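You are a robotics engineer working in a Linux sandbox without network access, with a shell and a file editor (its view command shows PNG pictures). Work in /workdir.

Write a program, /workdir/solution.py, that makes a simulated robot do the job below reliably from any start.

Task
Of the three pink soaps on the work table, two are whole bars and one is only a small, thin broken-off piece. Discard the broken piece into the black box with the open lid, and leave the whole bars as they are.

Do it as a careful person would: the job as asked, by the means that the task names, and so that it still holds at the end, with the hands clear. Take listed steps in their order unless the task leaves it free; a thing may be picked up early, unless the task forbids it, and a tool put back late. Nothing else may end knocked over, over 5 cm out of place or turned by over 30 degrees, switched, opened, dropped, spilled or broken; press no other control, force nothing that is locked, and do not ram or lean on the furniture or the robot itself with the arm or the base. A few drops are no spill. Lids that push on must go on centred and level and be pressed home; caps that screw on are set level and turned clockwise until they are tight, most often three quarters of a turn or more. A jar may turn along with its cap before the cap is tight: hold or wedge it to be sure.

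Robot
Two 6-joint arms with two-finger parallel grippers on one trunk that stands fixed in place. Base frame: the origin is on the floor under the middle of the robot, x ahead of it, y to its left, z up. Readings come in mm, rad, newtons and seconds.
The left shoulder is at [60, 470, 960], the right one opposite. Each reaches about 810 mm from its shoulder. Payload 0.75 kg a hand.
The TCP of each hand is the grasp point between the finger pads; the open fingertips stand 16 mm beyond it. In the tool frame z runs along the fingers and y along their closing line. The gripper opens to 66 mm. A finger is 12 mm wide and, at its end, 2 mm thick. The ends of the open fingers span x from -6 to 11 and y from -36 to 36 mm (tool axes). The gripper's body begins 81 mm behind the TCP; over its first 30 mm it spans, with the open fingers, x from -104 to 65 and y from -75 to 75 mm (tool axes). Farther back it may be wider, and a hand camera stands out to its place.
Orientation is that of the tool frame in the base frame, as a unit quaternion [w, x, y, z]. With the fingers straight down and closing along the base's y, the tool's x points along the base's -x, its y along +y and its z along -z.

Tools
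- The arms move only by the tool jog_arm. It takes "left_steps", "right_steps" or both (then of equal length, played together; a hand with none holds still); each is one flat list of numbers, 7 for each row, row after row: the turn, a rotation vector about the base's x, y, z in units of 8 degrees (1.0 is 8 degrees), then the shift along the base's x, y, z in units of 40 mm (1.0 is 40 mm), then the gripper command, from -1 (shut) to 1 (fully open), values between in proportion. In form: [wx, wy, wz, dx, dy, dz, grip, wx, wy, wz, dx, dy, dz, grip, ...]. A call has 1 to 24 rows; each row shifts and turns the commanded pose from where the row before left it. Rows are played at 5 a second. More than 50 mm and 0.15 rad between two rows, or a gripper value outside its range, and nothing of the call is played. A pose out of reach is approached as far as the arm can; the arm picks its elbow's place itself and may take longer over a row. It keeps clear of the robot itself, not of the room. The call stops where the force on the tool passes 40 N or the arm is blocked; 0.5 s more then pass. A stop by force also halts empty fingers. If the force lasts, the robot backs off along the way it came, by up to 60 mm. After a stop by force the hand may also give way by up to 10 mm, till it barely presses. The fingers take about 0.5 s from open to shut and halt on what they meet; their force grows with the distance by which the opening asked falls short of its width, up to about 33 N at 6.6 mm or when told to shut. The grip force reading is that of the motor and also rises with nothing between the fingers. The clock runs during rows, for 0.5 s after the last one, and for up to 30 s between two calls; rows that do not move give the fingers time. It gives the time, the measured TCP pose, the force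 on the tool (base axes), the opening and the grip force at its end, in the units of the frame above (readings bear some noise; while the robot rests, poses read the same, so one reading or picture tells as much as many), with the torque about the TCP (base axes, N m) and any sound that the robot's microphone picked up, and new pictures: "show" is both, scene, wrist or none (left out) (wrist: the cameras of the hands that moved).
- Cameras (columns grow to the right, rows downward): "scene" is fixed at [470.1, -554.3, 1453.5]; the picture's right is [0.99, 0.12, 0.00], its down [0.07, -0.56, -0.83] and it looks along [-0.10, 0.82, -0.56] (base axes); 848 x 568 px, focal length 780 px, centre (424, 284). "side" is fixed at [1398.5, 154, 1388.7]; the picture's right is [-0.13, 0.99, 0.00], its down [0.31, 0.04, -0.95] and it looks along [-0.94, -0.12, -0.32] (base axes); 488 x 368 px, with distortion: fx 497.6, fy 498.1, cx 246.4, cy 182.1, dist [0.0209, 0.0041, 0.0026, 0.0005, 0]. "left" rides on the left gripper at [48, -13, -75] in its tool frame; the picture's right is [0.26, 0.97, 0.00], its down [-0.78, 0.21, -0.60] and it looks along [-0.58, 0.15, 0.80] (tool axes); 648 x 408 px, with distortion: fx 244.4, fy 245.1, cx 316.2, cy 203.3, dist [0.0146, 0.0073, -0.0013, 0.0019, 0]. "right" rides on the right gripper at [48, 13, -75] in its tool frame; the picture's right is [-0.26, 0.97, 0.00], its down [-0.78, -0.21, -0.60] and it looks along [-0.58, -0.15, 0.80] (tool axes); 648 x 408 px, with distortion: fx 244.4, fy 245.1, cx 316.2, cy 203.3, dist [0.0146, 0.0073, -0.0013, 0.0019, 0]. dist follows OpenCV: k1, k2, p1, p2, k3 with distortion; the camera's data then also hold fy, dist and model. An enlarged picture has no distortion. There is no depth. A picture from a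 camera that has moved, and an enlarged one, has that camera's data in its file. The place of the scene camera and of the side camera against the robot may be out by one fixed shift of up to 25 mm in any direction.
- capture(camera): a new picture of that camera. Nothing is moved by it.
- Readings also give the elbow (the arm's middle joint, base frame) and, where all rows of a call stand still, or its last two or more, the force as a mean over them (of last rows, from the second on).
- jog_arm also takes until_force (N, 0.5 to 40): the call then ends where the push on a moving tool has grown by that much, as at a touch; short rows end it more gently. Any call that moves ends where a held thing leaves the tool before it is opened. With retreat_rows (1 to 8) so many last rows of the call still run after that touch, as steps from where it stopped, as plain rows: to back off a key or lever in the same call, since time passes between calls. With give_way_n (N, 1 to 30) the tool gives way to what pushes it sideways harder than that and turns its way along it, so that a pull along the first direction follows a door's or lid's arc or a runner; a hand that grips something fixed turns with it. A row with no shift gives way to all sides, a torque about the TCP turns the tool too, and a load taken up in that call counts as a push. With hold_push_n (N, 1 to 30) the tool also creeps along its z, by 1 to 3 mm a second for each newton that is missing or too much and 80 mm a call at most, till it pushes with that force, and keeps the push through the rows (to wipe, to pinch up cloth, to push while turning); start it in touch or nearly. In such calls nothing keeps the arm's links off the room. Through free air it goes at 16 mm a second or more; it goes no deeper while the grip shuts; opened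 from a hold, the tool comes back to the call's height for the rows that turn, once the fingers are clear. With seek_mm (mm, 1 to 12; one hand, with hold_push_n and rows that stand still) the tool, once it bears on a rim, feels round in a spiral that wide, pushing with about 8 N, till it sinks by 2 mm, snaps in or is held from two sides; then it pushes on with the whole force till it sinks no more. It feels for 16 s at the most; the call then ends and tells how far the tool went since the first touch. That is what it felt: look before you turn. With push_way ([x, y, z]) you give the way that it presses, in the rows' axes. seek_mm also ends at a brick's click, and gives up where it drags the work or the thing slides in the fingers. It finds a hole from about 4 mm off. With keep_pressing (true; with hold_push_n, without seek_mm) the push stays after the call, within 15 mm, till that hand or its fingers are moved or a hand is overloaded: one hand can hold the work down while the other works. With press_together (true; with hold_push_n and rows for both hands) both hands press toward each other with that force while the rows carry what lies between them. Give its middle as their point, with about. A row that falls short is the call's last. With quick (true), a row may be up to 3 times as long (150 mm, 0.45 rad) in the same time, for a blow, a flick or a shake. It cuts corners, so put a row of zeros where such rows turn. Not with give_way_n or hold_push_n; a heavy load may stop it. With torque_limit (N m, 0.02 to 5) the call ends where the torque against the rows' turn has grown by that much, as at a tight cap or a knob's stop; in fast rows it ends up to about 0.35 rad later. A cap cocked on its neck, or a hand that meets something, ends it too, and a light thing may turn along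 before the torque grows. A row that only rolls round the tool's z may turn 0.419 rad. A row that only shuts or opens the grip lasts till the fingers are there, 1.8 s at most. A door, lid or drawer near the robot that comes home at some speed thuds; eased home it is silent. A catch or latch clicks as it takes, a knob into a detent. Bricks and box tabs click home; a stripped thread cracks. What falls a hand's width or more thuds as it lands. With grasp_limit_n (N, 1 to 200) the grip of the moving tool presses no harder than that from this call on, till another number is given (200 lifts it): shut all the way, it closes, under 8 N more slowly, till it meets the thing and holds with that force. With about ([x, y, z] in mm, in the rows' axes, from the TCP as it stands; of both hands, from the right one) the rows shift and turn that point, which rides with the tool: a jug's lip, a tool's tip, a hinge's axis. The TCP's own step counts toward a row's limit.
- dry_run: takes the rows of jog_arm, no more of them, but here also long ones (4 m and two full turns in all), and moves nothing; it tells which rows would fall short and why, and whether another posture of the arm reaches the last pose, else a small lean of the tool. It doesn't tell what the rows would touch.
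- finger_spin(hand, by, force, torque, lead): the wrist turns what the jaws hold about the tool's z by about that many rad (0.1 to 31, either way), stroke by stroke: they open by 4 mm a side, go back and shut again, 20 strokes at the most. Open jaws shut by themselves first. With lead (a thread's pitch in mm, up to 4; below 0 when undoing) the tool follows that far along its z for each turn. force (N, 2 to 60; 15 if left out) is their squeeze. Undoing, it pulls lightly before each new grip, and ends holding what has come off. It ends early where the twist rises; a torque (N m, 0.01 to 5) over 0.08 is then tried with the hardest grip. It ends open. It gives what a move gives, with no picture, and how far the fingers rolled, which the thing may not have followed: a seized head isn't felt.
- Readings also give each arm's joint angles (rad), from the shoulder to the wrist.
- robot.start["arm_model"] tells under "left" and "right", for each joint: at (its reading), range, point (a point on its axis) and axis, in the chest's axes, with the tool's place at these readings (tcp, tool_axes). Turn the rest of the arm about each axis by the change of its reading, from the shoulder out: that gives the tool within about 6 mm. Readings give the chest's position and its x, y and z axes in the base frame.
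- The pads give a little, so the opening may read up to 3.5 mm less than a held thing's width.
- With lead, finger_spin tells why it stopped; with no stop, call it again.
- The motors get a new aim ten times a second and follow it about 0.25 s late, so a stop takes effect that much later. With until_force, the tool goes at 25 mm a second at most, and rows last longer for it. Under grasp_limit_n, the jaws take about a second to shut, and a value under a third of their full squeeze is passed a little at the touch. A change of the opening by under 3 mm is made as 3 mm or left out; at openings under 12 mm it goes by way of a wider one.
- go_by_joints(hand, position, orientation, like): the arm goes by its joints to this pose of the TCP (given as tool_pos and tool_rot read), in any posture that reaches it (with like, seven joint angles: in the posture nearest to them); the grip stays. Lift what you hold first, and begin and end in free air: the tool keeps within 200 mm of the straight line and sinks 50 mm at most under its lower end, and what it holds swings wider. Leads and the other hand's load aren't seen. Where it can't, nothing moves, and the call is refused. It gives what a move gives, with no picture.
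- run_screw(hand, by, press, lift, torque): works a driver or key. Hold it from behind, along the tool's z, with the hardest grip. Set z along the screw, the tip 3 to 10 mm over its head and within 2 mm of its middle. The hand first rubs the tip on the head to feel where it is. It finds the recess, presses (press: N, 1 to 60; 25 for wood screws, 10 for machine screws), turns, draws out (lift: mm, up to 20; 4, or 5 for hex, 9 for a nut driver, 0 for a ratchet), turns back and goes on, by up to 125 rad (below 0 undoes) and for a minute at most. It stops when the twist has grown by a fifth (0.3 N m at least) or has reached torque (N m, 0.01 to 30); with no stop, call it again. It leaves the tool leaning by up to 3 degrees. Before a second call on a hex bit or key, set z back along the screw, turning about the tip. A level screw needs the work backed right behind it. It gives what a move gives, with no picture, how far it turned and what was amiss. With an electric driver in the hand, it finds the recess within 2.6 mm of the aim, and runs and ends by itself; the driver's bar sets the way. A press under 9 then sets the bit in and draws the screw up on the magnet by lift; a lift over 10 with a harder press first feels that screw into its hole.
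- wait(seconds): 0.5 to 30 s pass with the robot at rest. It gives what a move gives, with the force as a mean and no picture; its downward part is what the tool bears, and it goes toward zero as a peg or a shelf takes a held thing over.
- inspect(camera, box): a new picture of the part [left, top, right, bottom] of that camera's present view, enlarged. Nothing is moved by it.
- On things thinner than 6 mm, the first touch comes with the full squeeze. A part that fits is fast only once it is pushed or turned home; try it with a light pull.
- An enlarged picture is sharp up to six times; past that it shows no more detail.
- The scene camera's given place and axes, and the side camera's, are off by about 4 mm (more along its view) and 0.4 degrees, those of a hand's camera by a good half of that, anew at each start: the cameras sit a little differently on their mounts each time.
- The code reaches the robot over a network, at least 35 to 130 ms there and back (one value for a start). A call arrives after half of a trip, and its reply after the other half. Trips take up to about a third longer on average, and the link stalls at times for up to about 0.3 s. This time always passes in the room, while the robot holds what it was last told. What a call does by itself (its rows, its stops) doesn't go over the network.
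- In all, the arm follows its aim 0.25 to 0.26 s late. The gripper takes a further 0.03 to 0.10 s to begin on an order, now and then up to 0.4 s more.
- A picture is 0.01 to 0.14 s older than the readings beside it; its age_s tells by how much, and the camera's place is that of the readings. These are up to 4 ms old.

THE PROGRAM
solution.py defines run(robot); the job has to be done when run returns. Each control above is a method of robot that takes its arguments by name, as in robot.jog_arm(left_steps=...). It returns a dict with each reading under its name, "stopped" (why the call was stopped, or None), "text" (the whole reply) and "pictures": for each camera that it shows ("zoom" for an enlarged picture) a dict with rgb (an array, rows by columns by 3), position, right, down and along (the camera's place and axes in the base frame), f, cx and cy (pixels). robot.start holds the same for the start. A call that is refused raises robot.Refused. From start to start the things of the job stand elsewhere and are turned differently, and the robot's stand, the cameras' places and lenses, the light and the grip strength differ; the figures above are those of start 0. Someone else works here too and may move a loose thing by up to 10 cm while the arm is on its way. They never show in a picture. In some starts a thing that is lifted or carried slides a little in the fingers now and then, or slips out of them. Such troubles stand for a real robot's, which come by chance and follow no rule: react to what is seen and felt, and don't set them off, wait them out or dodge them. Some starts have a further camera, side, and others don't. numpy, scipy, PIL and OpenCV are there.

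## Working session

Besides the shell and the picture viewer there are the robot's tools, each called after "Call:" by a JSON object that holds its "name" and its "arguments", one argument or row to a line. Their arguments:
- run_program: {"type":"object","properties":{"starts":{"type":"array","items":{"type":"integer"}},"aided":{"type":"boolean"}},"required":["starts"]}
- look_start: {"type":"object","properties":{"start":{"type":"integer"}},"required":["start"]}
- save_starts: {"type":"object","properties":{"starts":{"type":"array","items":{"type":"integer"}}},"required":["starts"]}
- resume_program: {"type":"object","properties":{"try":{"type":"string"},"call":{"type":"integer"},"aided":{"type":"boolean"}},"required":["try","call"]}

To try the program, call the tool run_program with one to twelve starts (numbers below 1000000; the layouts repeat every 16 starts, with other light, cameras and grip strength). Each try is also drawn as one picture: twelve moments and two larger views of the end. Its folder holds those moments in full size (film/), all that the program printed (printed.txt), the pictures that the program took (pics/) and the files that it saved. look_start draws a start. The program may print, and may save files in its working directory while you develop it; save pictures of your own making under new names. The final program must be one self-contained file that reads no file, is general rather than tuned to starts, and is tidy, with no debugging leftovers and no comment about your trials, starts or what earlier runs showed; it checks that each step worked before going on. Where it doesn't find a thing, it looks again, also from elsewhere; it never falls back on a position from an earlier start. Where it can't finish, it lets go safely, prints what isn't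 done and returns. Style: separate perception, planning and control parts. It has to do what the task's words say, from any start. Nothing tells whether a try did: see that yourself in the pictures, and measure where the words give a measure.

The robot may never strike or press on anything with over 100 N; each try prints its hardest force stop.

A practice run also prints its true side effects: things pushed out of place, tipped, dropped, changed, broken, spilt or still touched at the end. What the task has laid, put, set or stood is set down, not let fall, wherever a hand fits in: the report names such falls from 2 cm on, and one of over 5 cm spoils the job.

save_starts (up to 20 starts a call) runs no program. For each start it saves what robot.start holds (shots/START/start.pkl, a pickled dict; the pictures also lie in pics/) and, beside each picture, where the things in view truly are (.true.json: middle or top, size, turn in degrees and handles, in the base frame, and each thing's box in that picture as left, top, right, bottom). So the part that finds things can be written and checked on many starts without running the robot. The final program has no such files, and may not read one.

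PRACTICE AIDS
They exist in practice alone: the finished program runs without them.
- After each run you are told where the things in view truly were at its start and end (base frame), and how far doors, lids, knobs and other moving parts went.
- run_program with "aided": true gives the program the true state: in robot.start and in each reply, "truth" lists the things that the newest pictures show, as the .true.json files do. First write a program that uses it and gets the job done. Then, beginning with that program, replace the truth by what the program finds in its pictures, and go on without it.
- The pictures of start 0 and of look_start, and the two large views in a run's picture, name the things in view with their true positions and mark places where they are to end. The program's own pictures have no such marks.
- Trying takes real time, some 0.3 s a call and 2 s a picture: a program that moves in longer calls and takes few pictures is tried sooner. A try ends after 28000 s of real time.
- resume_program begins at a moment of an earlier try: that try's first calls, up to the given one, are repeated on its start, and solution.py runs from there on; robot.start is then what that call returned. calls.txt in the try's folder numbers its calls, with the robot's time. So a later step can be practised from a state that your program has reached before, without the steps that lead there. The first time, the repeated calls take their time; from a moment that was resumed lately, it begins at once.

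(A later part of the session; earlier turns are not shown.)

```bash
cd /workdir && cat src/b_perc.py
```

```text
# ======================================================================================
# Perception
# ======================================================================================

SEARCH_X, SEARCH_Y = (290, 830), (-400, 480)
SHAPES = {"bar 1": BAR, "bar 2": BAR, "box": BOX, "piece": PIECE, "machine": MACHINE}


@dataclass(eq=False)
class Thing:
    shape: Shape
    p: np.ndarray
    yaw: float

    @property
    def pose(self):
        c, s = np.cos(self.yaw), np.sin(self.yaw)
        return Pose(self.p, np.array([[c, -s, 0], [s, c, 0], [0, 0, 1]]))

    @property
    def core(self):
        return self.p + self.pose.R @ self.shape.core

    def blocks(self):
        return [block.placed(self.pose) for block in self.shape.blocks]


@dataclass(frozen=True)
class Offset:
    """How far a camera or a hand truly is from its reading: a shift, and a turn about its origin."""
    shift: np.ndarray
    rotvec: np.ndarray

    def true_pose(self, read):
        return Pose(read.p + self.shift, turn(self.rotvec) @ read.R)

    def read_pose(self, true):
        return Pose(true.p - self.shift, turn(-self.rotvec) @ true.R)

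    def plus(self, change):
        return Offset(self.shift + change[:3], self.rotvec + change[3:])


NO_OFFSET = Offset(np.zeros(3), np.zeros(3))


def colour_maps(rgb):
    """How much each pixel looks like soap, black plastic, green enamel or the wooden top (0 to 1).

    Colours are taken against the table's wood, which cancels the camera's cast and brightness.
    The edge maps are not saturated, so that an edge lies where they fall fastest.
    """
    image = cv2.GaussianBlur(rgb.astype(np.float32), (0, 0), 0.7) + 2
    red, blue = np.log(image[..., 0] / image[..., 1]), np.log(image[..., 2] / image[..., 1])
    level = image.max(axis=2)
    wooden = (blue < -0.14) & (blue > -0.6) & (red > 0.04) & (red < 0.33) & (level > 105)
    wood_red, wood_blue, wood_level = ([np.median(c[wooden]) for c in (red, blue, level)]
                                       if wooden.sum() > 500 else (0.17, -0.3, 185.0))
    level = level / wood_level
    magenta = (red + blue - wood_red - wood_blue) / -wood_blue
    green = ramp(red, -0.02, -0.1) * ramp(level, 0.1, 0.17) * ramp(level, 0.9, 0.75)
    red, blue = red / wood_red, blue / wood_blue
    pink = ramp(magenta, 0.3, 0.7) * ramp(red, 0.3, 0.65)
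    pink_edge = np.clip(magenta, -0.5, 1.6) * ramp(level, 0.2, 0.35)
    return {"pink": pink * ramp(level, 0.35, 0.55),
            "pink edge": pink_edge,
            "held": pink * ramp(level, 0.12, 0.25),
            "held edge": np.clip(magenta, -0.5, 1.2) * ramp(level, 0.1, 0.25),
            "dark": ramp(level, 0.55, 0.25),
            "dark edge": 1.8 * (1 - np.minimum(level, 1.15)),
            "green": green,
            "green edge": green,
            "wood": ramp(magenta, 0.7, 0.4) * ramp(blue, 0.2, 0.45) * ramp(red, 0.15, 0.4) * ramp(level, 0.4, 0.6)}


def inside_polygon(corners, pixels):
    """Which pixels lie in a convex polygon, given in the order of cv2.convexHull."""
    steps = np.roll(corners, -1, axis=0) - corners
    relative = pixels[:, None] - corners
    return (steps[:, 0] * relative[..., 1] - steps[:, 1] * relative[..., 0] > 0).all(axis=1)


class View:
    """One picture, free of distortion, with the place of its camera and the parts that the robot hides."""

    def __init__(self, camera, picture, reading):
        self.camera = camera
        self.focal = np.array([picture["f"], picture.get("fy", picture["f"])])
        self.middle = np.array([picture["cx"], picture["cy"]])
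        self.read = Pose(np.array(picture["position"], float), Rotation.from_matrix(
            np.array([picture["right"], picture["down"], picture["along"]]).T).as_matrix())
        self.mount = tool_pose(reading, camera) if camera in HANDS else self.read
        self.place(NO_OFFSET)
        self.rgb = np.ascontiguousarray(picture["rgb"])
        covered = np.ones(self.rgb.shape[:2], np.float32)
        if picture.get("dist") is not None:
            K = np.array([[self.focal[0], 0, self.middle[0]], [0, self.focal[1], self.middle[1]], [0, 0, 1]])
            self.rgb, covered = (cv2.undistort(a, K, np.array(picture["dist"], float)) for a in (self.rgb, covered))
        self.maps = colour_maps(self.rgb)
        self.open = cv2.erode((covered > 0.99).astype(np.uint8), np.ones((5, 5), np.uint8), borderValue=0)

    def hide(self, points):
        """Leave out the part of the picture that a convex body covers."""
        pixels, depth = self.project(points)
        if (depth > 4).sum() >= 3:
            hull = cv2.convexHull(np.clip(pixels[depth > 4], -8000, 8000).astype(np.int32))
            cv2.fillConvexPoly(self.open, hull, 0)
            cv2.polylines(self.open, [hull], True, 0, 14)

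    def place(self, offset):
        """Put the camera where this offset of its mount takes it."""
        self.offset, R = offset, turn(offset.rotvec)
        self.frame = Pose(self.mount.p + offset.shift + R @ (self.read.p - self.mount.p), R @ self.read.R)

    def project(self, points, frames=None):
        """Pixels and depths of points, in this picture or if the camera stood at each of these frames."""
        seen = self.frame.local(points) if frames is None else (points - frames.p[:, None]) @ frames.R
        depth = np.maximum(seen[..., 2], 1.0)
        return seen[..., :2] / depth[..., None] * self.focal + self.middle, depth

    def pixels_for(self, width, point):
        return max(1.5, width * self.focal[0] / self.project(point)[1])

    @staticmethod
    def at(image, pixels):
        """The image's values at the nearest pixels, 0 beyond its border."""
        col, row = np.moveaxis(np.rint(np.clip(pixels, -1, 9999)).astype(int), -1, 0)
        inside = (col >= 0) & (row >= 0) & (col < image.shape[1]) & (row < image.shape[0])
        return image[row * inside, col * inside] * inside

    def shows(self, points, frames=None):
        """Which points lie in the part of the picture that the robot leaves free."""
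        pixels, depth = self.project(points, frames)
        return (self.at(self.open, pixels) > 0) & (depth > 10)

    def hulls(self, thing):
        """For each convex part of a thing: the points that make its outline, and their pixels."""
        found = []
        for vertices in thing.shape.hulls:
            points = thing.pose.apply(vertices)
            pixels, depth = self.project(points)
            if depth.min() > 10:
                order = cv2.convexHull(pixels.astype(np.float32), returnPoints=False)[:, 0]
                found.append((points[order], pixels[order]))
        return found

    def outline(self, thing, count, others=()):
        """Points spread along a thing's outline, their outward normals, and which no other thing hides."""
        hulls = self.hulls(thing)
        result = [np.zeros((0, 5))]
        for index, (points, pixels) in enumerate(hulls):
            steps = np.roll(pixels, -1, axis=0) - pixels
            ends = np.r_[0, np.cumsum(np.linalg.norm(steps, axis=1))]
            along = (np.arange(count) + 0.5) / count * ends[-1]
            edge = np.searchsorted(ends, along) - 1
            share = ((along - ends[edge]) / np.diff(ends)[edge])[:, None]
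            samples = points[edge] * (1 - share) + np.roll(points, -1, axis=0)[edge] * share
            normals = unit(steps[edge])[:, ::-1] * (1, -1)
            outer = np.ones(count, bool)
            for _, cover in hulls[:index] + hulls[index + 1:]:
                outer &= ~inside_polygon(cover, self.project(samples)[0] + 2 * normals)
            result.append(np.c_[samples, normals][outer])
        result = np.vstack(result)
        points, normals = result[:, :3], result[:, 3:]
        pixels, depth = self.project(points)
        clear = np.ones(len(points), bool)
        for other in others:
            for corners, cover in self.hulls(other) if other is not thing else ():
                covered = inside_polygon(cover, pixels + 2 * normals)
                if other.shape.colour == thing.shape.colour:
                    clear &= ~covered & ~inside_polygon(cover, pixels - max(3, self.pixels_for(3, thing.core)) * normals)
                else:
                    clear &= ~(covered & (depth > self.project(corners)[1].mean()))
        return points, normals, clear

    def evidence(self, colour, pixels, normals, gap):
        """Per outline pixel: up to 1 for an edge of that colour, 0 if hidden, down to -1 for bare table."""
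        inner, outer = pixels - gap * normals, pixels + gap * normals
        inside, outside = self.at(self.maps[colour], inner), self.at(self.maps[colour], outer)
        if colour == "pink":
            outside = np.maximum(outside, 0.6 * (1 - self.at(self.maps["wood"], outer)))
            against = np.maximum(1 - inside - self.at(self.maps["dark"], inner), 0)
        else:
            against = self.at(self.maps["wood"], inner)
        return (inside * (1 - outside) - against) * self.at(self.open, inner) * self.at(self.open, outer)

    def judge(self, thing, others=()):
        """The shares of a thing's outline that speak for and against its being there."""
        points, normals, clear = self.outline(thing, 48, others)
        if not len(points):
            return 0.0, 0.0
        evidence = clear * self.evidence(thing.shape.colour, self.project(points)[0], normals,
                                         max(2.0, self.pixels_for(2.5, thing.core)))
        return float(np.maximum(evidence, 0).mean()), float(np.maximum(-evidence, 0).mean())


def mirroring(view, box, pixels):
    """Which pixels show a face of the glossy box at so flat an angle that it mirrors the table."""
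    rays = unit(np.c_[(pixels - view.middle) / view.focal, np.ones(len(pixels))]) @ view.frame.R.T
    flat = np.zeros(len(pixels), bool)
    for part in (BOX_BODY, BOX_LID):
        near, far, face, slant = part.placed(box.pose).crossing(view.frame.p, rays)
        mouth = (face == 2) & (part is BOX_BODY)
        flat |= (near < far) & ~mouth & (slant < 0.27)
    return flat


def find_edges(view, thing, others, reach):
    """Where the picture shows edges within reach (mm) of a thing's outline: points, normals, pixels."""
    points, normals, clear = view.outline(thing, 64, others)
    points, normals = points[clear], normals[clear]
    if not len(points):
        return points, normals, normals
    colour, pixels = thing.shape.colour, view.project(points)[0]
    reach = int(np.ceil(np.clip(view.pixels_for(reach, thing.core), 2.5, 40)))
    steps = np.arange(-reach - 2, reach + 2.1, 0.5)
    lines = pixels[:, None] + steps[:, None] * normals[:, None]
    profile = cv2.remap(view.maps[colour + " edge"].astype(np.float32),
                        np.clip(lines, -9, 9999).astype(np.float32), None, cv2.INTER_LINEAR)
    visible = view.at(view.open, lines) > 0
    before, after = profile[:, :-8], profile[:, 8:]
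    drop = (before - after) * (visible[:, :-8] & visible[:, 8:]) * ramp(before, 0.45, 0.9)
    best = np.argmax(drop * (1 - 0.3 * (steps[4:-4] / reach) ** 2), axis=1)
    rows, window = np.arange(len(best)), best[:, None] + np.arange(8)
    fall = np.maximum(-np.diff(profile, axis=1)[rows[:, None], window], 0) ** 2 + 1e-12
    edges = pixels + (((steps[window] + 0.25) * fall).sum(axis=1) / fall.sum(axis=1))[:, None] * normals
    good = (drop[rows, best] > 0.35) & (view.at(view.open, edges + 4 * normals) > 0)
    good &= view.at(view.open, pixels) > 0
    if colour == "pink":
        good &= view.at(view.maps["dark"], edges + 3 * normals) < 0.7
    elif thing.shape is BOX:
        good &= ~mirroring(view, thing, pixels - 1.5 * normals)
    return points[good], normals[good], edges[good]


def fit_outlines(views, things, prior, others, reaches=(6, 4, 4, 3, 2, 2), moved=None):
    """Shift the cameras and the things until the outlines lie on the edges in the pictures.

    The unknowns are six per view (shift, turn) and four per thing (shift, yaw); prior is their
    covariance, and moved is how far they already are from its mean.  Returns both anew.
    """
    information = np.linalg.inv(prior)
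    moved = np.zeros(len(prior)) if moved is None else moved
    first_thing = 6 * len(views)
    for reach in reaches:
        normal, rhs = information.copy(), -information @ moved
        for (i, view), (j, thing) in itertools.product(enumerate(views), enumerate(things)):
            points, normals, edges = find_edges(view, thing, others, reach)
            if len(points) < 8:
                continue
            pixels, depth = view.project(points)
            miss = ((edges - pixels) * normals).sum(axis=1)
            weights = 0.15 / (1 + (miss / max(0.8, 0.35 * view.pixels_for(reach, thing.core))) ** 2)
            slope = normals * view.focal / depth[:, None]
            slope = np.c_[slope, -(slope * (pixels - view.middle) / view.focal).sum(axis=1)] @ view.frame.R.T
            J = np.c_[-slope, -np.cross(points - view.mount.p - view.offset.shift, slope),
                      slope, np.cross(points - thing.p, slope)[:, 2]]
            columns = np.r_[6 * i + np.arange(6), first_thing + 4 * j + np.arange(4)]
            normal[np.ix_(columns, columns)] += J.T @ (J * weights[:, None])
            rhs[columns] += J.T @ (weights * miss)
        step = np.linalg.solve(normal, rhs)
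        moved = moved + step
        for view, change in zip(views, step[:first_thing].reshape(-1, 6)):
            view.place(view.offset.plus(change))
        for thing, change in zip(things, step[first_thing:].reshape(-1, 4)):
            thing.p, thing.yaw = thing.p + change[:3], thing.yaw + change[3]
    return np.linalg.inv(normal), moved


def fit_thing(views, thing, others=(), spread=(15, 15, 0.5, 0.4)):
    """Fit one thing with the cameras held still."""
    fit_outlines(views, [thing], np.diag(np.r_[np.full(6 * len(views), 1e-5), spread] ** 2), others,
                 (8, 6, 6, 4, 4, 3, 2))
    return thing


def align(view, things, prior, rng):
    """Find the camera's offset, drawn from its prior, that brings the known things onto the picture."""
    outlines = [(thing, *view.outline(thing, 24, things)) for thing in things]
    start, best = view.offset, np.zeros(6)
    root = np.linalg.cholesky(prior)
    for scale, width in ((1.2, 6.0), (0.4, 4.0), (0.15, 3.0)):
        draws = best + np.r_[np.zeros((1, 6)), scale * rng.standard_normal((1500, 6))]
        changes = draws @ root.T
        R = turn(start.rotvec + changes[:, 3:])
        places = view.mount.p + start.shift + changes[:, :3] + R @ (view.read.p - view.mount.p)
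        scores = -0.01 * (draws ** 2).sum(axis=1)
        for thing, points, normals, clear in outlines:
            if clear.any():
                pixels = view.project(points[clear], Pose(places, R @ view.read.R))[0]
                evidence = view.evidence(thing.shape.colour, pixels, normals[clear],
                                         view.pixels_for(width, thing.core))
                scores += np.maximum(evidence, 0.3 * evidence).sum(axis=1) / len(points)
        best = draws[np.argmax(scores)]
    view.place(start.plus(root @ best))
    fit_outlines([view], things, block_diag(prior, 1e-8 * np.eye(4 * len(things))), things,
                 (10, 8, 6, 4, 3), np.r_[root @ best, np.zeros(4 * len(things))])


def search(view, shape, count=3):
    """The places and turns on the table at which a shape fits this picture best."""
    step = 5 if shape.colour == "pink" else 8
    grid = table_top(step)
    pixels = view.project(grid + shape.core)[0]
    grid = grid[view.at(view.maps[shape.colour], pixels) * view.at(view.open, pixels) > 0.5]
    around = np.linspace(0, 2 * np.pi, 16, endpoint=False)
    ring = (60 if shape is PIECE else 90) * np.c_[np.cos(around), np.sin(around), 0 * around]
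    grid = grid[view.at(view.maps["wood"], view.project((grid + shape.core * (1, 1, 0))[:, None] + ring)[0])
                .mean(axis=1) > 0.1]
    cells = np.unique(grid[:, :2] // 60, axis=0, return_inverse=True)[1].ravel()
    found = []
    for cell in np.unique(cells):
        places = grid[cells == cell]
        for yaw in shape.yaws:
            model = Thing(shape, places.mean(axis=0), yaw)
            points, normals, _ = view.outline(model, 24)
            if len(points):
                pixels = view.project(points + (places - model.p)[:, None])[0]
                scores = view.evidence(shape.colour, pixels, normals, view.pixels_for(0.7 * step, model.core)).mean(1)
                found.append((scores.max(), Thing(shape, places[scores.argmax()], yaw)))
    best = []
    for score, thing in sorted(found, key=lambda pair: -pair[0]):
        if score > 0.1 and len(best) < count and not any(alike(thing, other) for other in best):
            best.append(thing)
    return best


def alike(a, b, distance=25.0):
    turned = abs((a.yaw - b.yaw + np.pi) % (2 * np.pi) - np.pi)
    return np.linalg.norm(a.p - b.p) < distance and (a.shape is not BOX or turned < 0.6)


def overlap(a, b):
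    """Whether two things would stand in each other."""
    solids = [BOX_BODY.placed(b.pose)] if b.shape is BOX else b.blocks()
    return min(block.distance(a.p + 7 * UP) for block in solids) < (8 if a.shape is PIECE else 20)


def fit_load(view, load, rng):
    """Where a hand camera shows the piece between the fingers, and how clearly (up to 1)."""
    view, tool, piece = copy(view), load.inverse(), Thing(HELD_PIECE, np.zeros(3), 0.0)
    view.mount, view.read = tool, tool.then(view.mount.relative(view.read))
    view.place(NO_OFFSET)
    axes = block_diag(tool.R, tool.R)
    align(view, [piece], axes @ np.diag([4.0, 1.0, 2.0, 0.03, 0.15, 0.04]) ** 2 @ axes.T, rng)
    support, against = view.judge(piece)
    return view.offset.true_pose(tool).inverse(), support - against


def box_floor(box, step):
    """Points over the floor of the box, at the height of a piece that lies on it."""
    x, y = (np.arange(-half + 4, half - 3, step) for half in BOX_MOUTH)
    return box.pose.apply(np.array(np.meshgrid(x, y, 14.0)).reshape(3, -1).T)


def table_top(step):
    return np.array(np.meshgrid(np.arange(*SEARCH_X, step), np.arange(*SEARCH_Y, step), TABLE_Z)).reshape(3, -1).T


class World:
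    """Where the things stand and how far each camera and hand is from its reading, as one Kalman filter.

    A hand's error is made of errors in its six joints plus a free shift and turn.
    """

    def __init__(self, start):
        self.arms = {hand: Kinematics(start, hand) for hand in HANDS}
        self.things = {}
        self.views = {}
        self.rng = np.random.default_rng(0)
        self._first = {hand: self.arms[hand].jacobian(tool_pose(start, hand))[:3] for hand in HANDS}
        self._last = {hand: tool_pose(start, hand) for hand in HANDS}
        fixed = [14.0] * 3 + [0.006] * 3
        hand = [8.0] * 3 + [0.015] * 3 + list(np.radians([1.5, 1.2, 1.5, 4.0, 2.5, 2.5]))
        spreads = {"scene": fixed, "side": fixed, "left": hand, "right": hand,
                   **{name: [1.0] * 4 for name in SHAPES}}
        ends = np.cumsum([len(spread) for spread in spreads.values()])
        self._slots = {name: np.arange(end - len(spread), end) for (name, spread), end in zip(spreads.items(), ends)}
        self._state = np.zeros(ends[-1])
        self._covariance = np.diag(np.concatenate(list(spreads.values())) ** 2)

    def _mapping(self, name, read=None):
        """The matrix that gives a camera's offset, or a thing's place, from the filter's state."""
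        part = np.eye(len(self._slots[name]))
        if name in HANDS:
            J = self.arms[name].jacobian(read)
            part = np.c_[np.eye(6), np.r_[J[:3] - self._first[name], J[3:]]]
        rows = np.zeros((len(part), len(self._state)))
        rows[:, self._slots[name]] = part
        return rows

    def offset(self, camera, read):
        return NO_OFFSET.plus(self._mapping(camera, read) @ self._state)

    def true_pose(self, hand, read):
        return self.offset(hand, read).true_pose(read)

    def read_pose(self, hand, true):
        """What the hand reads when it truly is at this pose."""
        read = self.offset(hand, true).read_pose(true)
        return self.offset(hand, read).read_pose(true)

    def joint_errors(self, hand):
        """A hand's error as a shift of the whole arm and an angle for each joint."""
        state = self._state[self._slots[hand]]
        return state[:3] - self._first[hand] @ state[6:], state[6:]

    def doubt(self, hand, read, name):
        """The standard deviation, in its worst direction, of a thing's place against the hand's."""
        rows = self._mapping(hand, read)[:3] - self._mapping(name)[:3]
        return float(np.sqrt(np.linalg.eigvalsh(rows @ self._covariance @ rows.T)[-1]))

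    def view(self, camera, picture, reading):
        """A picture as a view, placed where its camera is expected, less what the arms hide."""
        view = View(camera, picture, reading)
        view.place(self.offset(camera, view.mount))
        for hand, arm in self.arms.items():
            tool = self.true_pose(hand, tool_pose(reading, hand))
            for side in (-1, 1):
                view.hide(tool.apply(finger_points(reading[hand + "_gripper_width"], side)))
            if hand != camera:
                for block in HAND_BLOCKS + (HAND_CAMERA[hand],):
                    view.hide(tool.apply(block.corners()))
                joints = (arm.shoulder, np.array(reading[hand + "_elbow"]), arm.wrist(tool))
                for ends in (joints[:2], joints[1:]):
                    view.hide(np.vstack([end + LINK_RADIUS * np.r_[np.eye(3), -np.eye(3)] for end in ends]))
        return view

    def _loosen(self, name, spread):
        slots = self._slots[name][:len(spread)]
        self._covariance[slots, slots] += np.square(spread)

    def _enter(self, name, thing):
        self.things[name] = thing
        self._covariance[self._slots[name]] = self._covariance[:, self._slots[name]] = 0
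        self._loosen(name, [40, 40, 2.0 if name == "piece" else 0.5, 0.5])

    def _revise(self, name, views, thorough):
        """Look for a thing that is unknown or not where it was.  Returns whether it got a new place."""
        current, shape = self.things.get(name), SHAPES[name]
        others = [thing for key, thing in self.things.items() if key != name]

        def support(thing):
            verdicts = np.array([view.judge(thing, others) for view in views])
            return (verdicts[:, 0] - verdicts[:, 1]).sum()

        if current is not None and not thorough and (
                shape is MACHINE or max(view.judge(current, others)[1] for view in views) < 0.17):
            return False
        rivals = [fit_thing(views, rival, others) for view in views for rival in search(view, shape)
                  if not any(overlap(rival, other) for other in others if other.shape is not PIECE)]
        best = max(rivals, key=support, default=None)
        standing = support(current) if current is not None else 0.0
        if best is not None and support(best) > max(0.15 if shape is MACHINE else 0.3, standing + 0.15):
            if current is not None and alike(best, current, 4.0):
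                return False
            self._enter(name, best)
            return True
        if standing < -0.25:
            del self.things[name]
        return False

    def observe(self, views, names=tuple(SHAPES), thorough=False):
        """Take in pictures of one moment.  names: the things that stand on the table."""
        self.things = {name: thing for name, thing in self.things.items() if name in names}
        for name, thing in self.things.items():
            self._loosen(name, [1.5, 1.5, 0.2, 0.03] if name == "piece" else [0.5, 0.5, 0.05, 0.005])
        for view in views:
            self.views[view.camera] = view
            if view.camera in HANDS:
                last, self._last[view.camera] = self._last[view.camera], view.mount
                way = np.linalg.norm(view.mount.p - last.p) + 150 * np.linalg.norm(rotvec_of(view.mount.R @ last.R.T))
                self._loosen(view.camera, np.repeat([1.0, 0.003], 3) * np.sqrt(0.1 + way / 60))
        mappings = [self._mapping(view.camera, view.mount) for view in views]
        expected = [NO_OFFSET.plus(rows @ self._state) for rows in mappings]
        for view, rows, offset in zip(views, mappings, expected):
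            view.place(offset)
            marks = [replace(thing) for thing in self.things.values() if thing.shape is not MACHINE]
            if marks:
                align(view, marks, self._against(rows), self.rng)
        for name in names:
            self._revise(name, views, thorough)
        marks = [name for name in self.things if name != "machine"]
        rows = np.vstack(mappings + [self._mapping(name) for name in marks])
        prior = rows @ self._covariance @ rows.T
        moved = np.concatenate([np.r_[view.offset.shift - offset.shift, view.offset.rotvec - offset.rotvec]
                                for view, offset in zip(views, expected)] + [np.zeros(4 * len(marks))])
        posterior, moved = fit_outlines(views, [self.things[name] for name in marks], prior,
                                        list(self.things.values()), moved=moved)
        gain = np.linalg.solve(prior, rows @ self._covariance).T
        change = gain @ moved
        self._state += change
        self._covariance -= gain @ (prior - posterior) @ gain.T
        self._covariance = (self._covariance + self._covariance.T) / 2
        if "machine" in self.things and marks:
            shift = np.mean([change[self._slots[name][:2]] for name in marks], axis=0)
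            self.things["machine"].p = self.things["machine"].p + np.r_[shift, 0]

    def _against(self, rows):
        """The covariance of a camera's offset against the things as a whole."""
        marks = [self._mapping(name)[:3] for name in self.things if name != "machine"]
        rows = rows - np.r_[np.mean(marks, axis=0), np.zeros((3, len(self._state)))]
        return rows @ self._covariance @ rows.T + np.diag(np.repeat([0.5, 0.001], 3) ** 2)

    def visible(self, camera, points, frames=None):
        """Which points a camera has in free sight: in its newest picture, or from each of these frames."""
        view = self.views[camera]
        frames = view.frame[None] if frames is None else frames
        free, rays = view.shows(points, frames), points - frames.p[:, None]
        for name, thing in self.things.items():
            for block in thing.blocks() if name != "piece" else ():
                enter, leave = block.crossing(frames.p[:, None], rays)[:2]
                free &= (enter > leave) | (enter > 1) | (leave < 0)
        return free

    def pink_in_box(self, camera):
        """The area of the box's floor, in square mm, on which the newest picture shows soap.

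        It is nearly dark in there, so the soap tells by its hue alone.
        """
        view, points = self.views[camera], box_floor(self.things["box"], 2.0)
        points = points[self.visible(camera, points)[0]]
        if not len(points):
            return 0.0
        image = cv2.GaussianBlur(view.rgb.astype(np.float32), (0, 0), view.pixels_for(2.0, points[0]))
        red, green, blue = (view.at(channel, view.project(points)[0]) for channel in cv2.split(image))
        return 4.0 * np.count_nonzero((red > 1.3 * green + 1.5) & (red + blue > 2.2 * green + 1.0))

    def sight(self, camera, name):
        """How clearly that camera's newest picture shows a thing where it is taken to be (up to 1)."""
        if name not in self.things:
            return 0.0
        support, against = self.views[camera].judge(self.things[name], list(self.things.values()))
        return support - against
```

```bash
cd /workdir && cat src/c_plan.py
```

```text
# ======================================================================================
# Planning
# ======================================================================================

IMPOSSIBLE = 100.0      # the cost from which a plan is not used
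TIP_HEIGHT = 1.5        # of the fingertips over the table in a grasp
STANDOFF = 70.0         # from how far a plan's pose is approached in a straight line
RELEASE_GAP = 12.0      # by how much the fingers open to let go
HANDOVER_COST = 4.0
STAND = Block.spanning((-250, 190), (-620, 620), (700, 920))
UNSEEN = Block.spanning((470, 900), (-600, 600), (TABLE_Z, TABLE_Z + 290))


def leaning(azimuth, tilt, slope):
    """Orientations with the fingers tilted from straight down toward the azimuth and their closing line sloped."""
    return Rotation.from_euler("ZYX", np.stack([azimuth, np.pi - tilt, slope], axis=-1)).as_matrix()


def skin(block, spacing=20.0):
    """Points all over a block's surface."""
    axes = [np.linspace(-1, 1, int(np.ceil(2 * half / spacing)) + 1) for half in block.half]
    grid = np.array(list(itertools.product(*axes)))
    return block.centre + (grid[np.abs(grid).max(axis=1) == 1] * block.half) @ block.R.T


@dataclass(frozen=True)
class Gripper:
    """A hand with its fingers so far open, and the pose in the tool frame of the piece that it holds."""
    hand: str
    opening: float
    load: Pose = None

    @property
    def load_centre(self):
        return self.load.p + self.load.R @ PIECE.core

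    def opened(self):
        return replace(self, opening=self.opening + RELEASE_GAP)

    def closed_on(self, piece):
        """The gripper once it has shut on a piece at this pose in the tool frame: the pads centre and align it."""
        axis = np.abs(piece.R[1, :2]).argmax()
        R = turn(np.cross(piece.R[:, axis] * np.sign(piece.R[1, axis]), (0, 1, 0))) @ piece.R
        centre = (piece.p + piece.R @ PIECE.core) * (1, 0, 1)
        return Gripper(self.hand, PIECE_SIZE[axis], Pose(centre - R @ PIECE.core, R))

    def spheres(self):
        """Centres in the tool frame and radii of spheres that stand for the hand and its load."""
        levels = np.linspace(FINGERTIP, FINGER_SECTIONS[-1, 0], 14)
        sections = np.array([np.interp(-levels, -FINGER_SECTIONS[:, 0], column) for column in FINGER_SECTIONS.T]).T
        corners = np.vstack([finger_points(self.opening, side, sections) for side in (-1, 1)]).reshape(-1, 4, 3)
        fingers = np.vstack([corners.reshape(-1, 3), corners[:, 1::2].mean(axis=1)])
        body = np.vstack([skin(block) for block in HAND_BLOCKS + (HAND_CAMERA[self.hand],)])
        load = self.load.apply(PIECE.hulls[0][::2]) if self.load else np.zeros((0, 3))
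        return (np.vstack([fingers, body, load]),
                np.r_[2 * ramp(fingers[:, 2], 0, -40), np.full(len(body), 9.0), np.zeros(len(load))])


@dataclass(frozen=True)
class Plan:
    """A pose of the tool, kept in the frame of the thing that it is aimed at, and the way out from it."""
    cost: float
    gripper: Gripper
    target: str
    tool: Pose
    rise: float = 0.0

    def pose(self, world, back=0.0):
        pose = world.things[self.target].pose.then(self.tool)
        return pose.shifted(back * way_out(pose, self.rise))

    def carrying(self, gripper):
        """The same plan for a load that has moved in the fingers: the piece's middle stays where it was."""
        shift = self.tool.R @ (self.gripper.load_centre - gripper.load_centre)
        return replace(self, gripper=gripper, tool=self.tool.shifted(shift))


def way_out(poses, rise):
    """The direction in which a hand withdraws: back along its fingers, and upward by that share."""
    return unit(rise * UP - poses.R[..., 2])


def cheapest(plans):
    return min(plans, key=lambda plan: plan.cost)


def minimise(cost, low, high, count, refined):
    """The best parameters between two bounds and their cost, by random search that narrows down."""
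    rng = np.random.default_rng(0)
    low, high = np.array(low, float), np.array(high, float)
    tries = np.vstack([(low + high) / 2, rng.uniform(low, high, (count, len(low)))])
    costs = cost(tries)
    for scale, kept in ((0.1, 16), (0.07, 12), (0.05, 8), (0.03, 5), (0.02, 3), (0.01, 2)):
        keep = np.argsort(costs)[:kept]
        near = tries[rng.choice(keep, refined)] + scale * (high - low) * rng.standard_normal((refined, len(low)))
        near = np.clip(near, low, high)
        tries, costs = np.vstack([tries[keep], near]), np.r_[costs[keep], cost(near)]
    return tries[[costs.argmin()]], float(costs.min())


def shortfall(value, enough, least):
    """A cost that is 0 while there is enough, 1 at the least that will do, and impossible beyond."""
    share = np.maximum((value - enough) / (least - enough), 0)
    return np.where(share > 1, IMPOSSIBLE * share, share ** 2)


class Planner:
    """Chooses poses of the hands, as they truly are to stand, within reach and clear of everything."""

    def __init__(self, world):
        self.world = world

    def strain(self, hand, poses):
        """The cost of being near the end of the arm's reach or of a joint's travel."""
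        arm, (shift, angles) = self.world.arms[hand], self.world.joint_errors(hand)
        poses = poses.shifted(-shift)
        return (2 * shortfall(arm.stretch(poses), 0.88, 0.975)
                + shortfall(arm.slack(arm.joints(poses) - angles), 0.35, 0.06))

    def clearance(self, gripper, poses, working=False):
        """The least distance of the hand and the forearm from the things, for a stack of poses.

        A working hand may come up to the piece, and with its fingers and its load down to the table.
        """
        arm, (centres, radii) = self.world.arms[gripper.hand], gripper.spheres()
        wrists, elbows = arm.wrist(poses), arm.elbow(arm.joints(poses))
        forearm = wrists[:, None] + np.linspace(0, 1, 8)[:, None] * (elbows - wrists)[:, None]
        points = np.concatenate([poses.apply(centres), forearm], axis=1)
        radii = np.r_[radii, np.full(8, LINK_RADIUS)]
        gaps = np.minimum((points[..., 2] - TABLE_Z - radii + 40 * (radii < 5) * working).min(axis=1), 40)
        things = self.world.things
        obstacles = [(block, 8 * (name == "machine")) for name, thing in things.items()
                     if name != "piece" or not (working or gripper.load) for block in thing.blocks()]
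        obstacles += [(STAND, 0)] + [(UNSEEN, 0)] * ("box" not in things)
        low, high = points.min(axis=1) - 50, points.max(axis=1) + 50
        for block, margin in obstacles:
            corners = block.corners()
            near = ((high > corners.min(axis=0)) & (low < corners.max(axis=0))).all(axis=1)
            gaps[near] = np.minimum(gaps[near], (block.distance(points[near]) - radii).min(axis=1) - margin)
        return gaps

    def approach_cost(self, gripper, poses, costs=0.0, rise=0.0, least=1.0):
        """Add the cost of reach and clearance, at these poses and on the straight way in to them."""
        out = STANDOFF * way_out(poses, rise)
        costs = costs + self.strain(gripper.hand, poses) + 0.3 * self.strain(gripper.hand, poses.shifted(out))
        for share, weight in ((0, 3), (1, 1), (0.5, 0.5), (0.2, 0.5)):
            live = costs < IMPOSSIBLE
            costs[~live] += 50 * IMPOSSIBLE
            if live.any():
                gaps = self.clearance(gripper, poses.shifted(share * out)[live], working=True)
                costs[live] += weight * shortfall(gaps, least + 11 + 8 * share, least + 4 * share)
        return costs

    @staticmethod
    def _grasp_poses(piece, quarter, x):
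        """Tool poses round a piece for rows of: tilt, skew, slope of the closing line, shift along the piece."""
        tilt, skew, slope, along = x.T
        R = leaning(piece.yaw + quarter * np.pi / 2 + skew, tilt, slope)
        poses = Pose(piece.core + along[:, None] * np.cross(R[..., 1], UP) - 1.5 * R[..., 0], R)
        tips = np.vstack([finger_points(PIECE_SIZE[1 - quarter % 2], side, FINGER_SECTIONS[:2]) for side in (-1, 1)])
        lowest = poses.apply(tips)[..., 2].min(axis=1)
        return poses.backed(((piece.p[2] + TIP_HEIGHT - lowest) / -R[:, 2, 2])[:, None])

    def grasp(self, hand, piece):
        """The best grasp of a piece that lies there: across its width if that can be done, else along it."""
        plans = []
        for quarter in range(4):
            for room, price in ((20, 0.0), (12, 0.8)):
                gripper = Gripper(hand, PIECE_SIZE[1 - quarter % 2] + room)

                def cost(x):
                    awkward = ((x / (0.7, 0.17, 0.1, 6)) ** 2).sum(axis=1)
                    return self.approach_cost(gripper, self._grasp_poses(piece, quarter, x), awkward)

                x, value = minimise(cost, (-0.6, -0.2, -0.14, -6), (0.9, 0.2, 0.14, 6), 100, 16)
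                tool = piece.pose.relative(self._grasp_poses(piece, quarter, x)[0])
                plans.append(Plan(value + price + 0.7 * (quarter % 2), gripper, "piece", tool))
                if value < 0.8:
                    break
        return cheapest(plans)

    def fall_room(self, pieces):
        """How much room the piece has on every side if it falls into the box from these poses."""
        outline = self.world.things["box"].pose.local(pieces.apply(PIECE.hulls[0][::2]))
        room = (BOX_MOUTH - np.abs(outline[..., :2])).min(axis=-1)
        return np.minimum(room, np.interp(outline[..., 2], *LID_FACE) - outline[..., 1]).min(axis=-1)

    def release(self, gripper):
        """The best pose from which to let the piece into the box: low, well over the mouth, the box in sight."""
        box, rise = self.world.things["box"], 0.6
        outward = box.p - self.world.arms[gripper.hand].shoulder
        view, marks = self.world.views[gripper.hand], box.pose.apply(np.vstack([BOX_BODY.corners(), BOX_LID.corners()[::2]]))

        def poses(x):
            R = leaning(np.arctan2(outward[1], outward[0]) + x[:, 0], x[:, 1], x[:, 2])
            return Pose(box.pose.apply(x[:, 3:] + BOX_SIZE * UP) - R @ gripper.load_centre, R)

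        def cost(x):
            tools = poses(x)
            costs = (2 * shortfall(self.fall_room(tools.then(gripper.load)), 14, 4) + (x[:, 2] / 0.3) ** 2
                     + (x[:, 5] + 10) / 30 + 0.3 * ramp(np.abs(x[:, 1]), 0.8, 1.6))
            live = costs + self.strain(gripper.hand, tools) < IMPOSSIBLE
            cameras = tools.shifted(STANDOFF / 2 * way_out(tools, rise))[live].then(view.mount.relative(view.read))
            costs[live] += 1.5 * ramp(view.shows(marks, cameras).mean(axis=1), 0.5, 0.0)
            return self.approach_cost(gripper.opened(), tools, costs, rise, 4.0)

        x, value = minimise(cost, (-3.6, -1.6, -0.4, -18, -18, -10), (3.6, 1.6, 0.4, 18, 2, 120), 30000, 300)
        return Plan(value, gripper, "box", box.pose.relative(poses(x)[0]), rise)

    def set_down(self, gripper, taker):
        """The best free place, among the things on the table, at which to lay the piece for a hand to take."""
        places = np.array([thing.p[:2] for thing in self.world.things.values()], np.float32)
        area = cv2.convexHull(places)[:, 0]
        tool, waiting = gripper.load.inverse(), Gripper(taker, PIECE_SIZE[1] + 20)
        box = self.world.things["box"]

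        def poses(x):
            return Pose(np.c_[x[:, :2], np.full(len(x), box.p[2])], turn(x[:, 2:3] * UP))

        def cost(x):
            pieces = poses(x)
            takes = Pose(pieces.p + (FINGERTIP + 2) * UP, leaning(x[:, 2] + np.pi * (x[:, 4] > 0), x[:, 3], 0 * x[:, 3]))
            costs = (x[:, 3] / 0.7) ** 2 + IMPOSSIBLE * ~inside_polygon(area, x[:, :2])
            return self.approach_cost(waiting, takes, self.approach_cost(gripper.opened(), pieces.then(tool), costs))

        x, value = minimise(cost, (*area.min(axis=0), -3.3, -0.3, -1), (*area.max(axis=0), 3.3, 0.8, 1), 3000, 80)
        return Plan(value, gripper, "box", box.pose.relative(poses(x)[0].then(tool)))

    def choose(self):
        """The grasp to begin with, at the cost of the whole job, and its release (None: the other hand's)."""
        grasps = [self.grasp(hand, self.world.things["piece"]) for hand in HANDS]
        releases = [self.release(grasp.gripper.closed_on(grasp.tool.inverse())) for grasp in grasps]
        options = [(replace(grasp, cost=grasp.cost + release.cost), release)
                   for grasp, release in zip(grasps, releases)]
        first = cheapest(grasps)
        options.append((replace(first, cost=first.cost + HANDOVER_COST + cheapest(releases).cost), None))
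        return min(options, key=lambda option: option[0].cost)

    def still_good(self, plan):
        """Whether a plan can be carried out with the things where they are now seen."""
        pose = plan.pose(self.world)[None]
        gripper = plan.gripper.opened() if plan.gripper.load else plan.gripper
        shift = self.world.joint_errors(gripper.hand)[0]
        return (self.world.arms[gripper.hand].stretch(pose.shifted(-shift))[0] < 0.985
                and self.clearance(gripper, pose, working=True)[0] > 0
                and (not plan.rise or self.fall_room(pose.then(gripper.load))[0] > 2))

    def viewpoint(self, hand, opening, spots, here):
        """The pose from which a hand's camera sees most of these spots, and its cost."""
        gripper, view = Gripper(hand, opening), self.world.views[hand]
        camera, middle = view.mount.relative(view.read), spots.mean(axis=0)
        reach = spots.std(axis=0) + (200, 200, 0)

        def poses(x):
            return Pose(x[:, :3], leaning(x[:, 3], x[:, 4], 0 * x[:, 4]))

        def cost(x):
            tools = poses(x)
            way = here.step_to(tools)
            costs = 0.3 * self.strain(hand, tools) + np.linalg.norm(way / np.repeat([600, 4], 3), axis=1)
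            costs[self.strain(hand, tools) > IMPOSSIBLE] += 2 * IMPOSSIBLE
            live = costs < IMPOSSIBLE
            costs[live] += 6 * (1 - self.world.visible(hand, spots, tools[live].then(camera)).mean(axis=1))
            live &= costs <= np.sort(costs)[min(200, len(costs) - 1)]
            costs[~live] += IMPOSSIBLE
            costs[live] += shortfall(self.clearance(gripper, tools[live]), 35, 20)
            return costs

        x, value = minimise(cost, (*(middle - reach)[:2], TABLE_Z + 110, -3.6, -1.1),
                            (*(middle + reach)[:2], TABLE_Z + 340, 3.6, 1.1), 8000, 150)
        return value, poses(x)[0]

    def escape(self, gripper, here):
        """The best pose to draw back to in a straight line from a tight place."""
        ends = [here.shifted(STANDOFF * way_out(here, rise)) for rise in (0.6, 0.0, 1.5, 6.0)]

        def cost(end):
            gaps = self.clearance(gripper, here.line_to(end)[20::35], working=True)
            return min(self.strain(gripper.hand, end[None])[0], 10) - np.sqrt(np.maximum(gaps, 0)).sum() \
                - 0.1 * min(end.p[2] - here.p[2], 50)

        return min(ends, key=cost)

    def route(self, gripper, start, goal):
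        """A smooth way between two poses as they are read, and whether it keeps clear."""
        arm, (shift, angles) = self.world.arms[gripper.hand], self.world.joint_errors(gripper.hand)
        first, last = arm.joints(start), arm.joints(goal)

        def ways(bulges, count, errors=0):
            t = np.linspace(0, 1, count)[:, None]
            line = arm.pose(first + t * (last - first) + errors)
            bows = 4 * t * (1 - t) * ((1 - t) * bulges[:, None, :3] + t * bulges[:, None, 3:])
            return Pose((line.p + bows).reshape(-1, 3), np.tile(line.R, (len(bulges), 1, 1)))

        def survey(bulges, count):
            return (self.clearance(gripper, ways(bulges, count, angles).shifted(shift)).reshape(-1, count),
                    arm.stretch(ways(bulges, count)).reshape(-1, count))

        def cost(bulges):
            gaps, stretch = survey(bulges, 16)
            return (((np.maximum(35 - gaps, 0) / 10) ** 3).mean(axis=1) + (bulges ** 2).sum(axis=1) / 100 ** 2
                    + 20 * (ramp(stretch, 0.96, 1.0) ** 2).sum(axis=1))

        bulge = np.zeros((1, 6))
        if cost(bulge)[0] > 0.15:
            bulge = minimise(cost, (-130, -130, -40) * 2, (130, 130, 180) * 2, 80, 24)[0]
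        gaps, stretch = (values[0] for values in survey(bulge, 50))
        clear = gaps.min() > min(gaps[0] - 2, gaps[-1] - 2, 10) and stretch.max() < max(0.985, stretch[0] + 0.003)
        return ways(bulge, 200), clear
```

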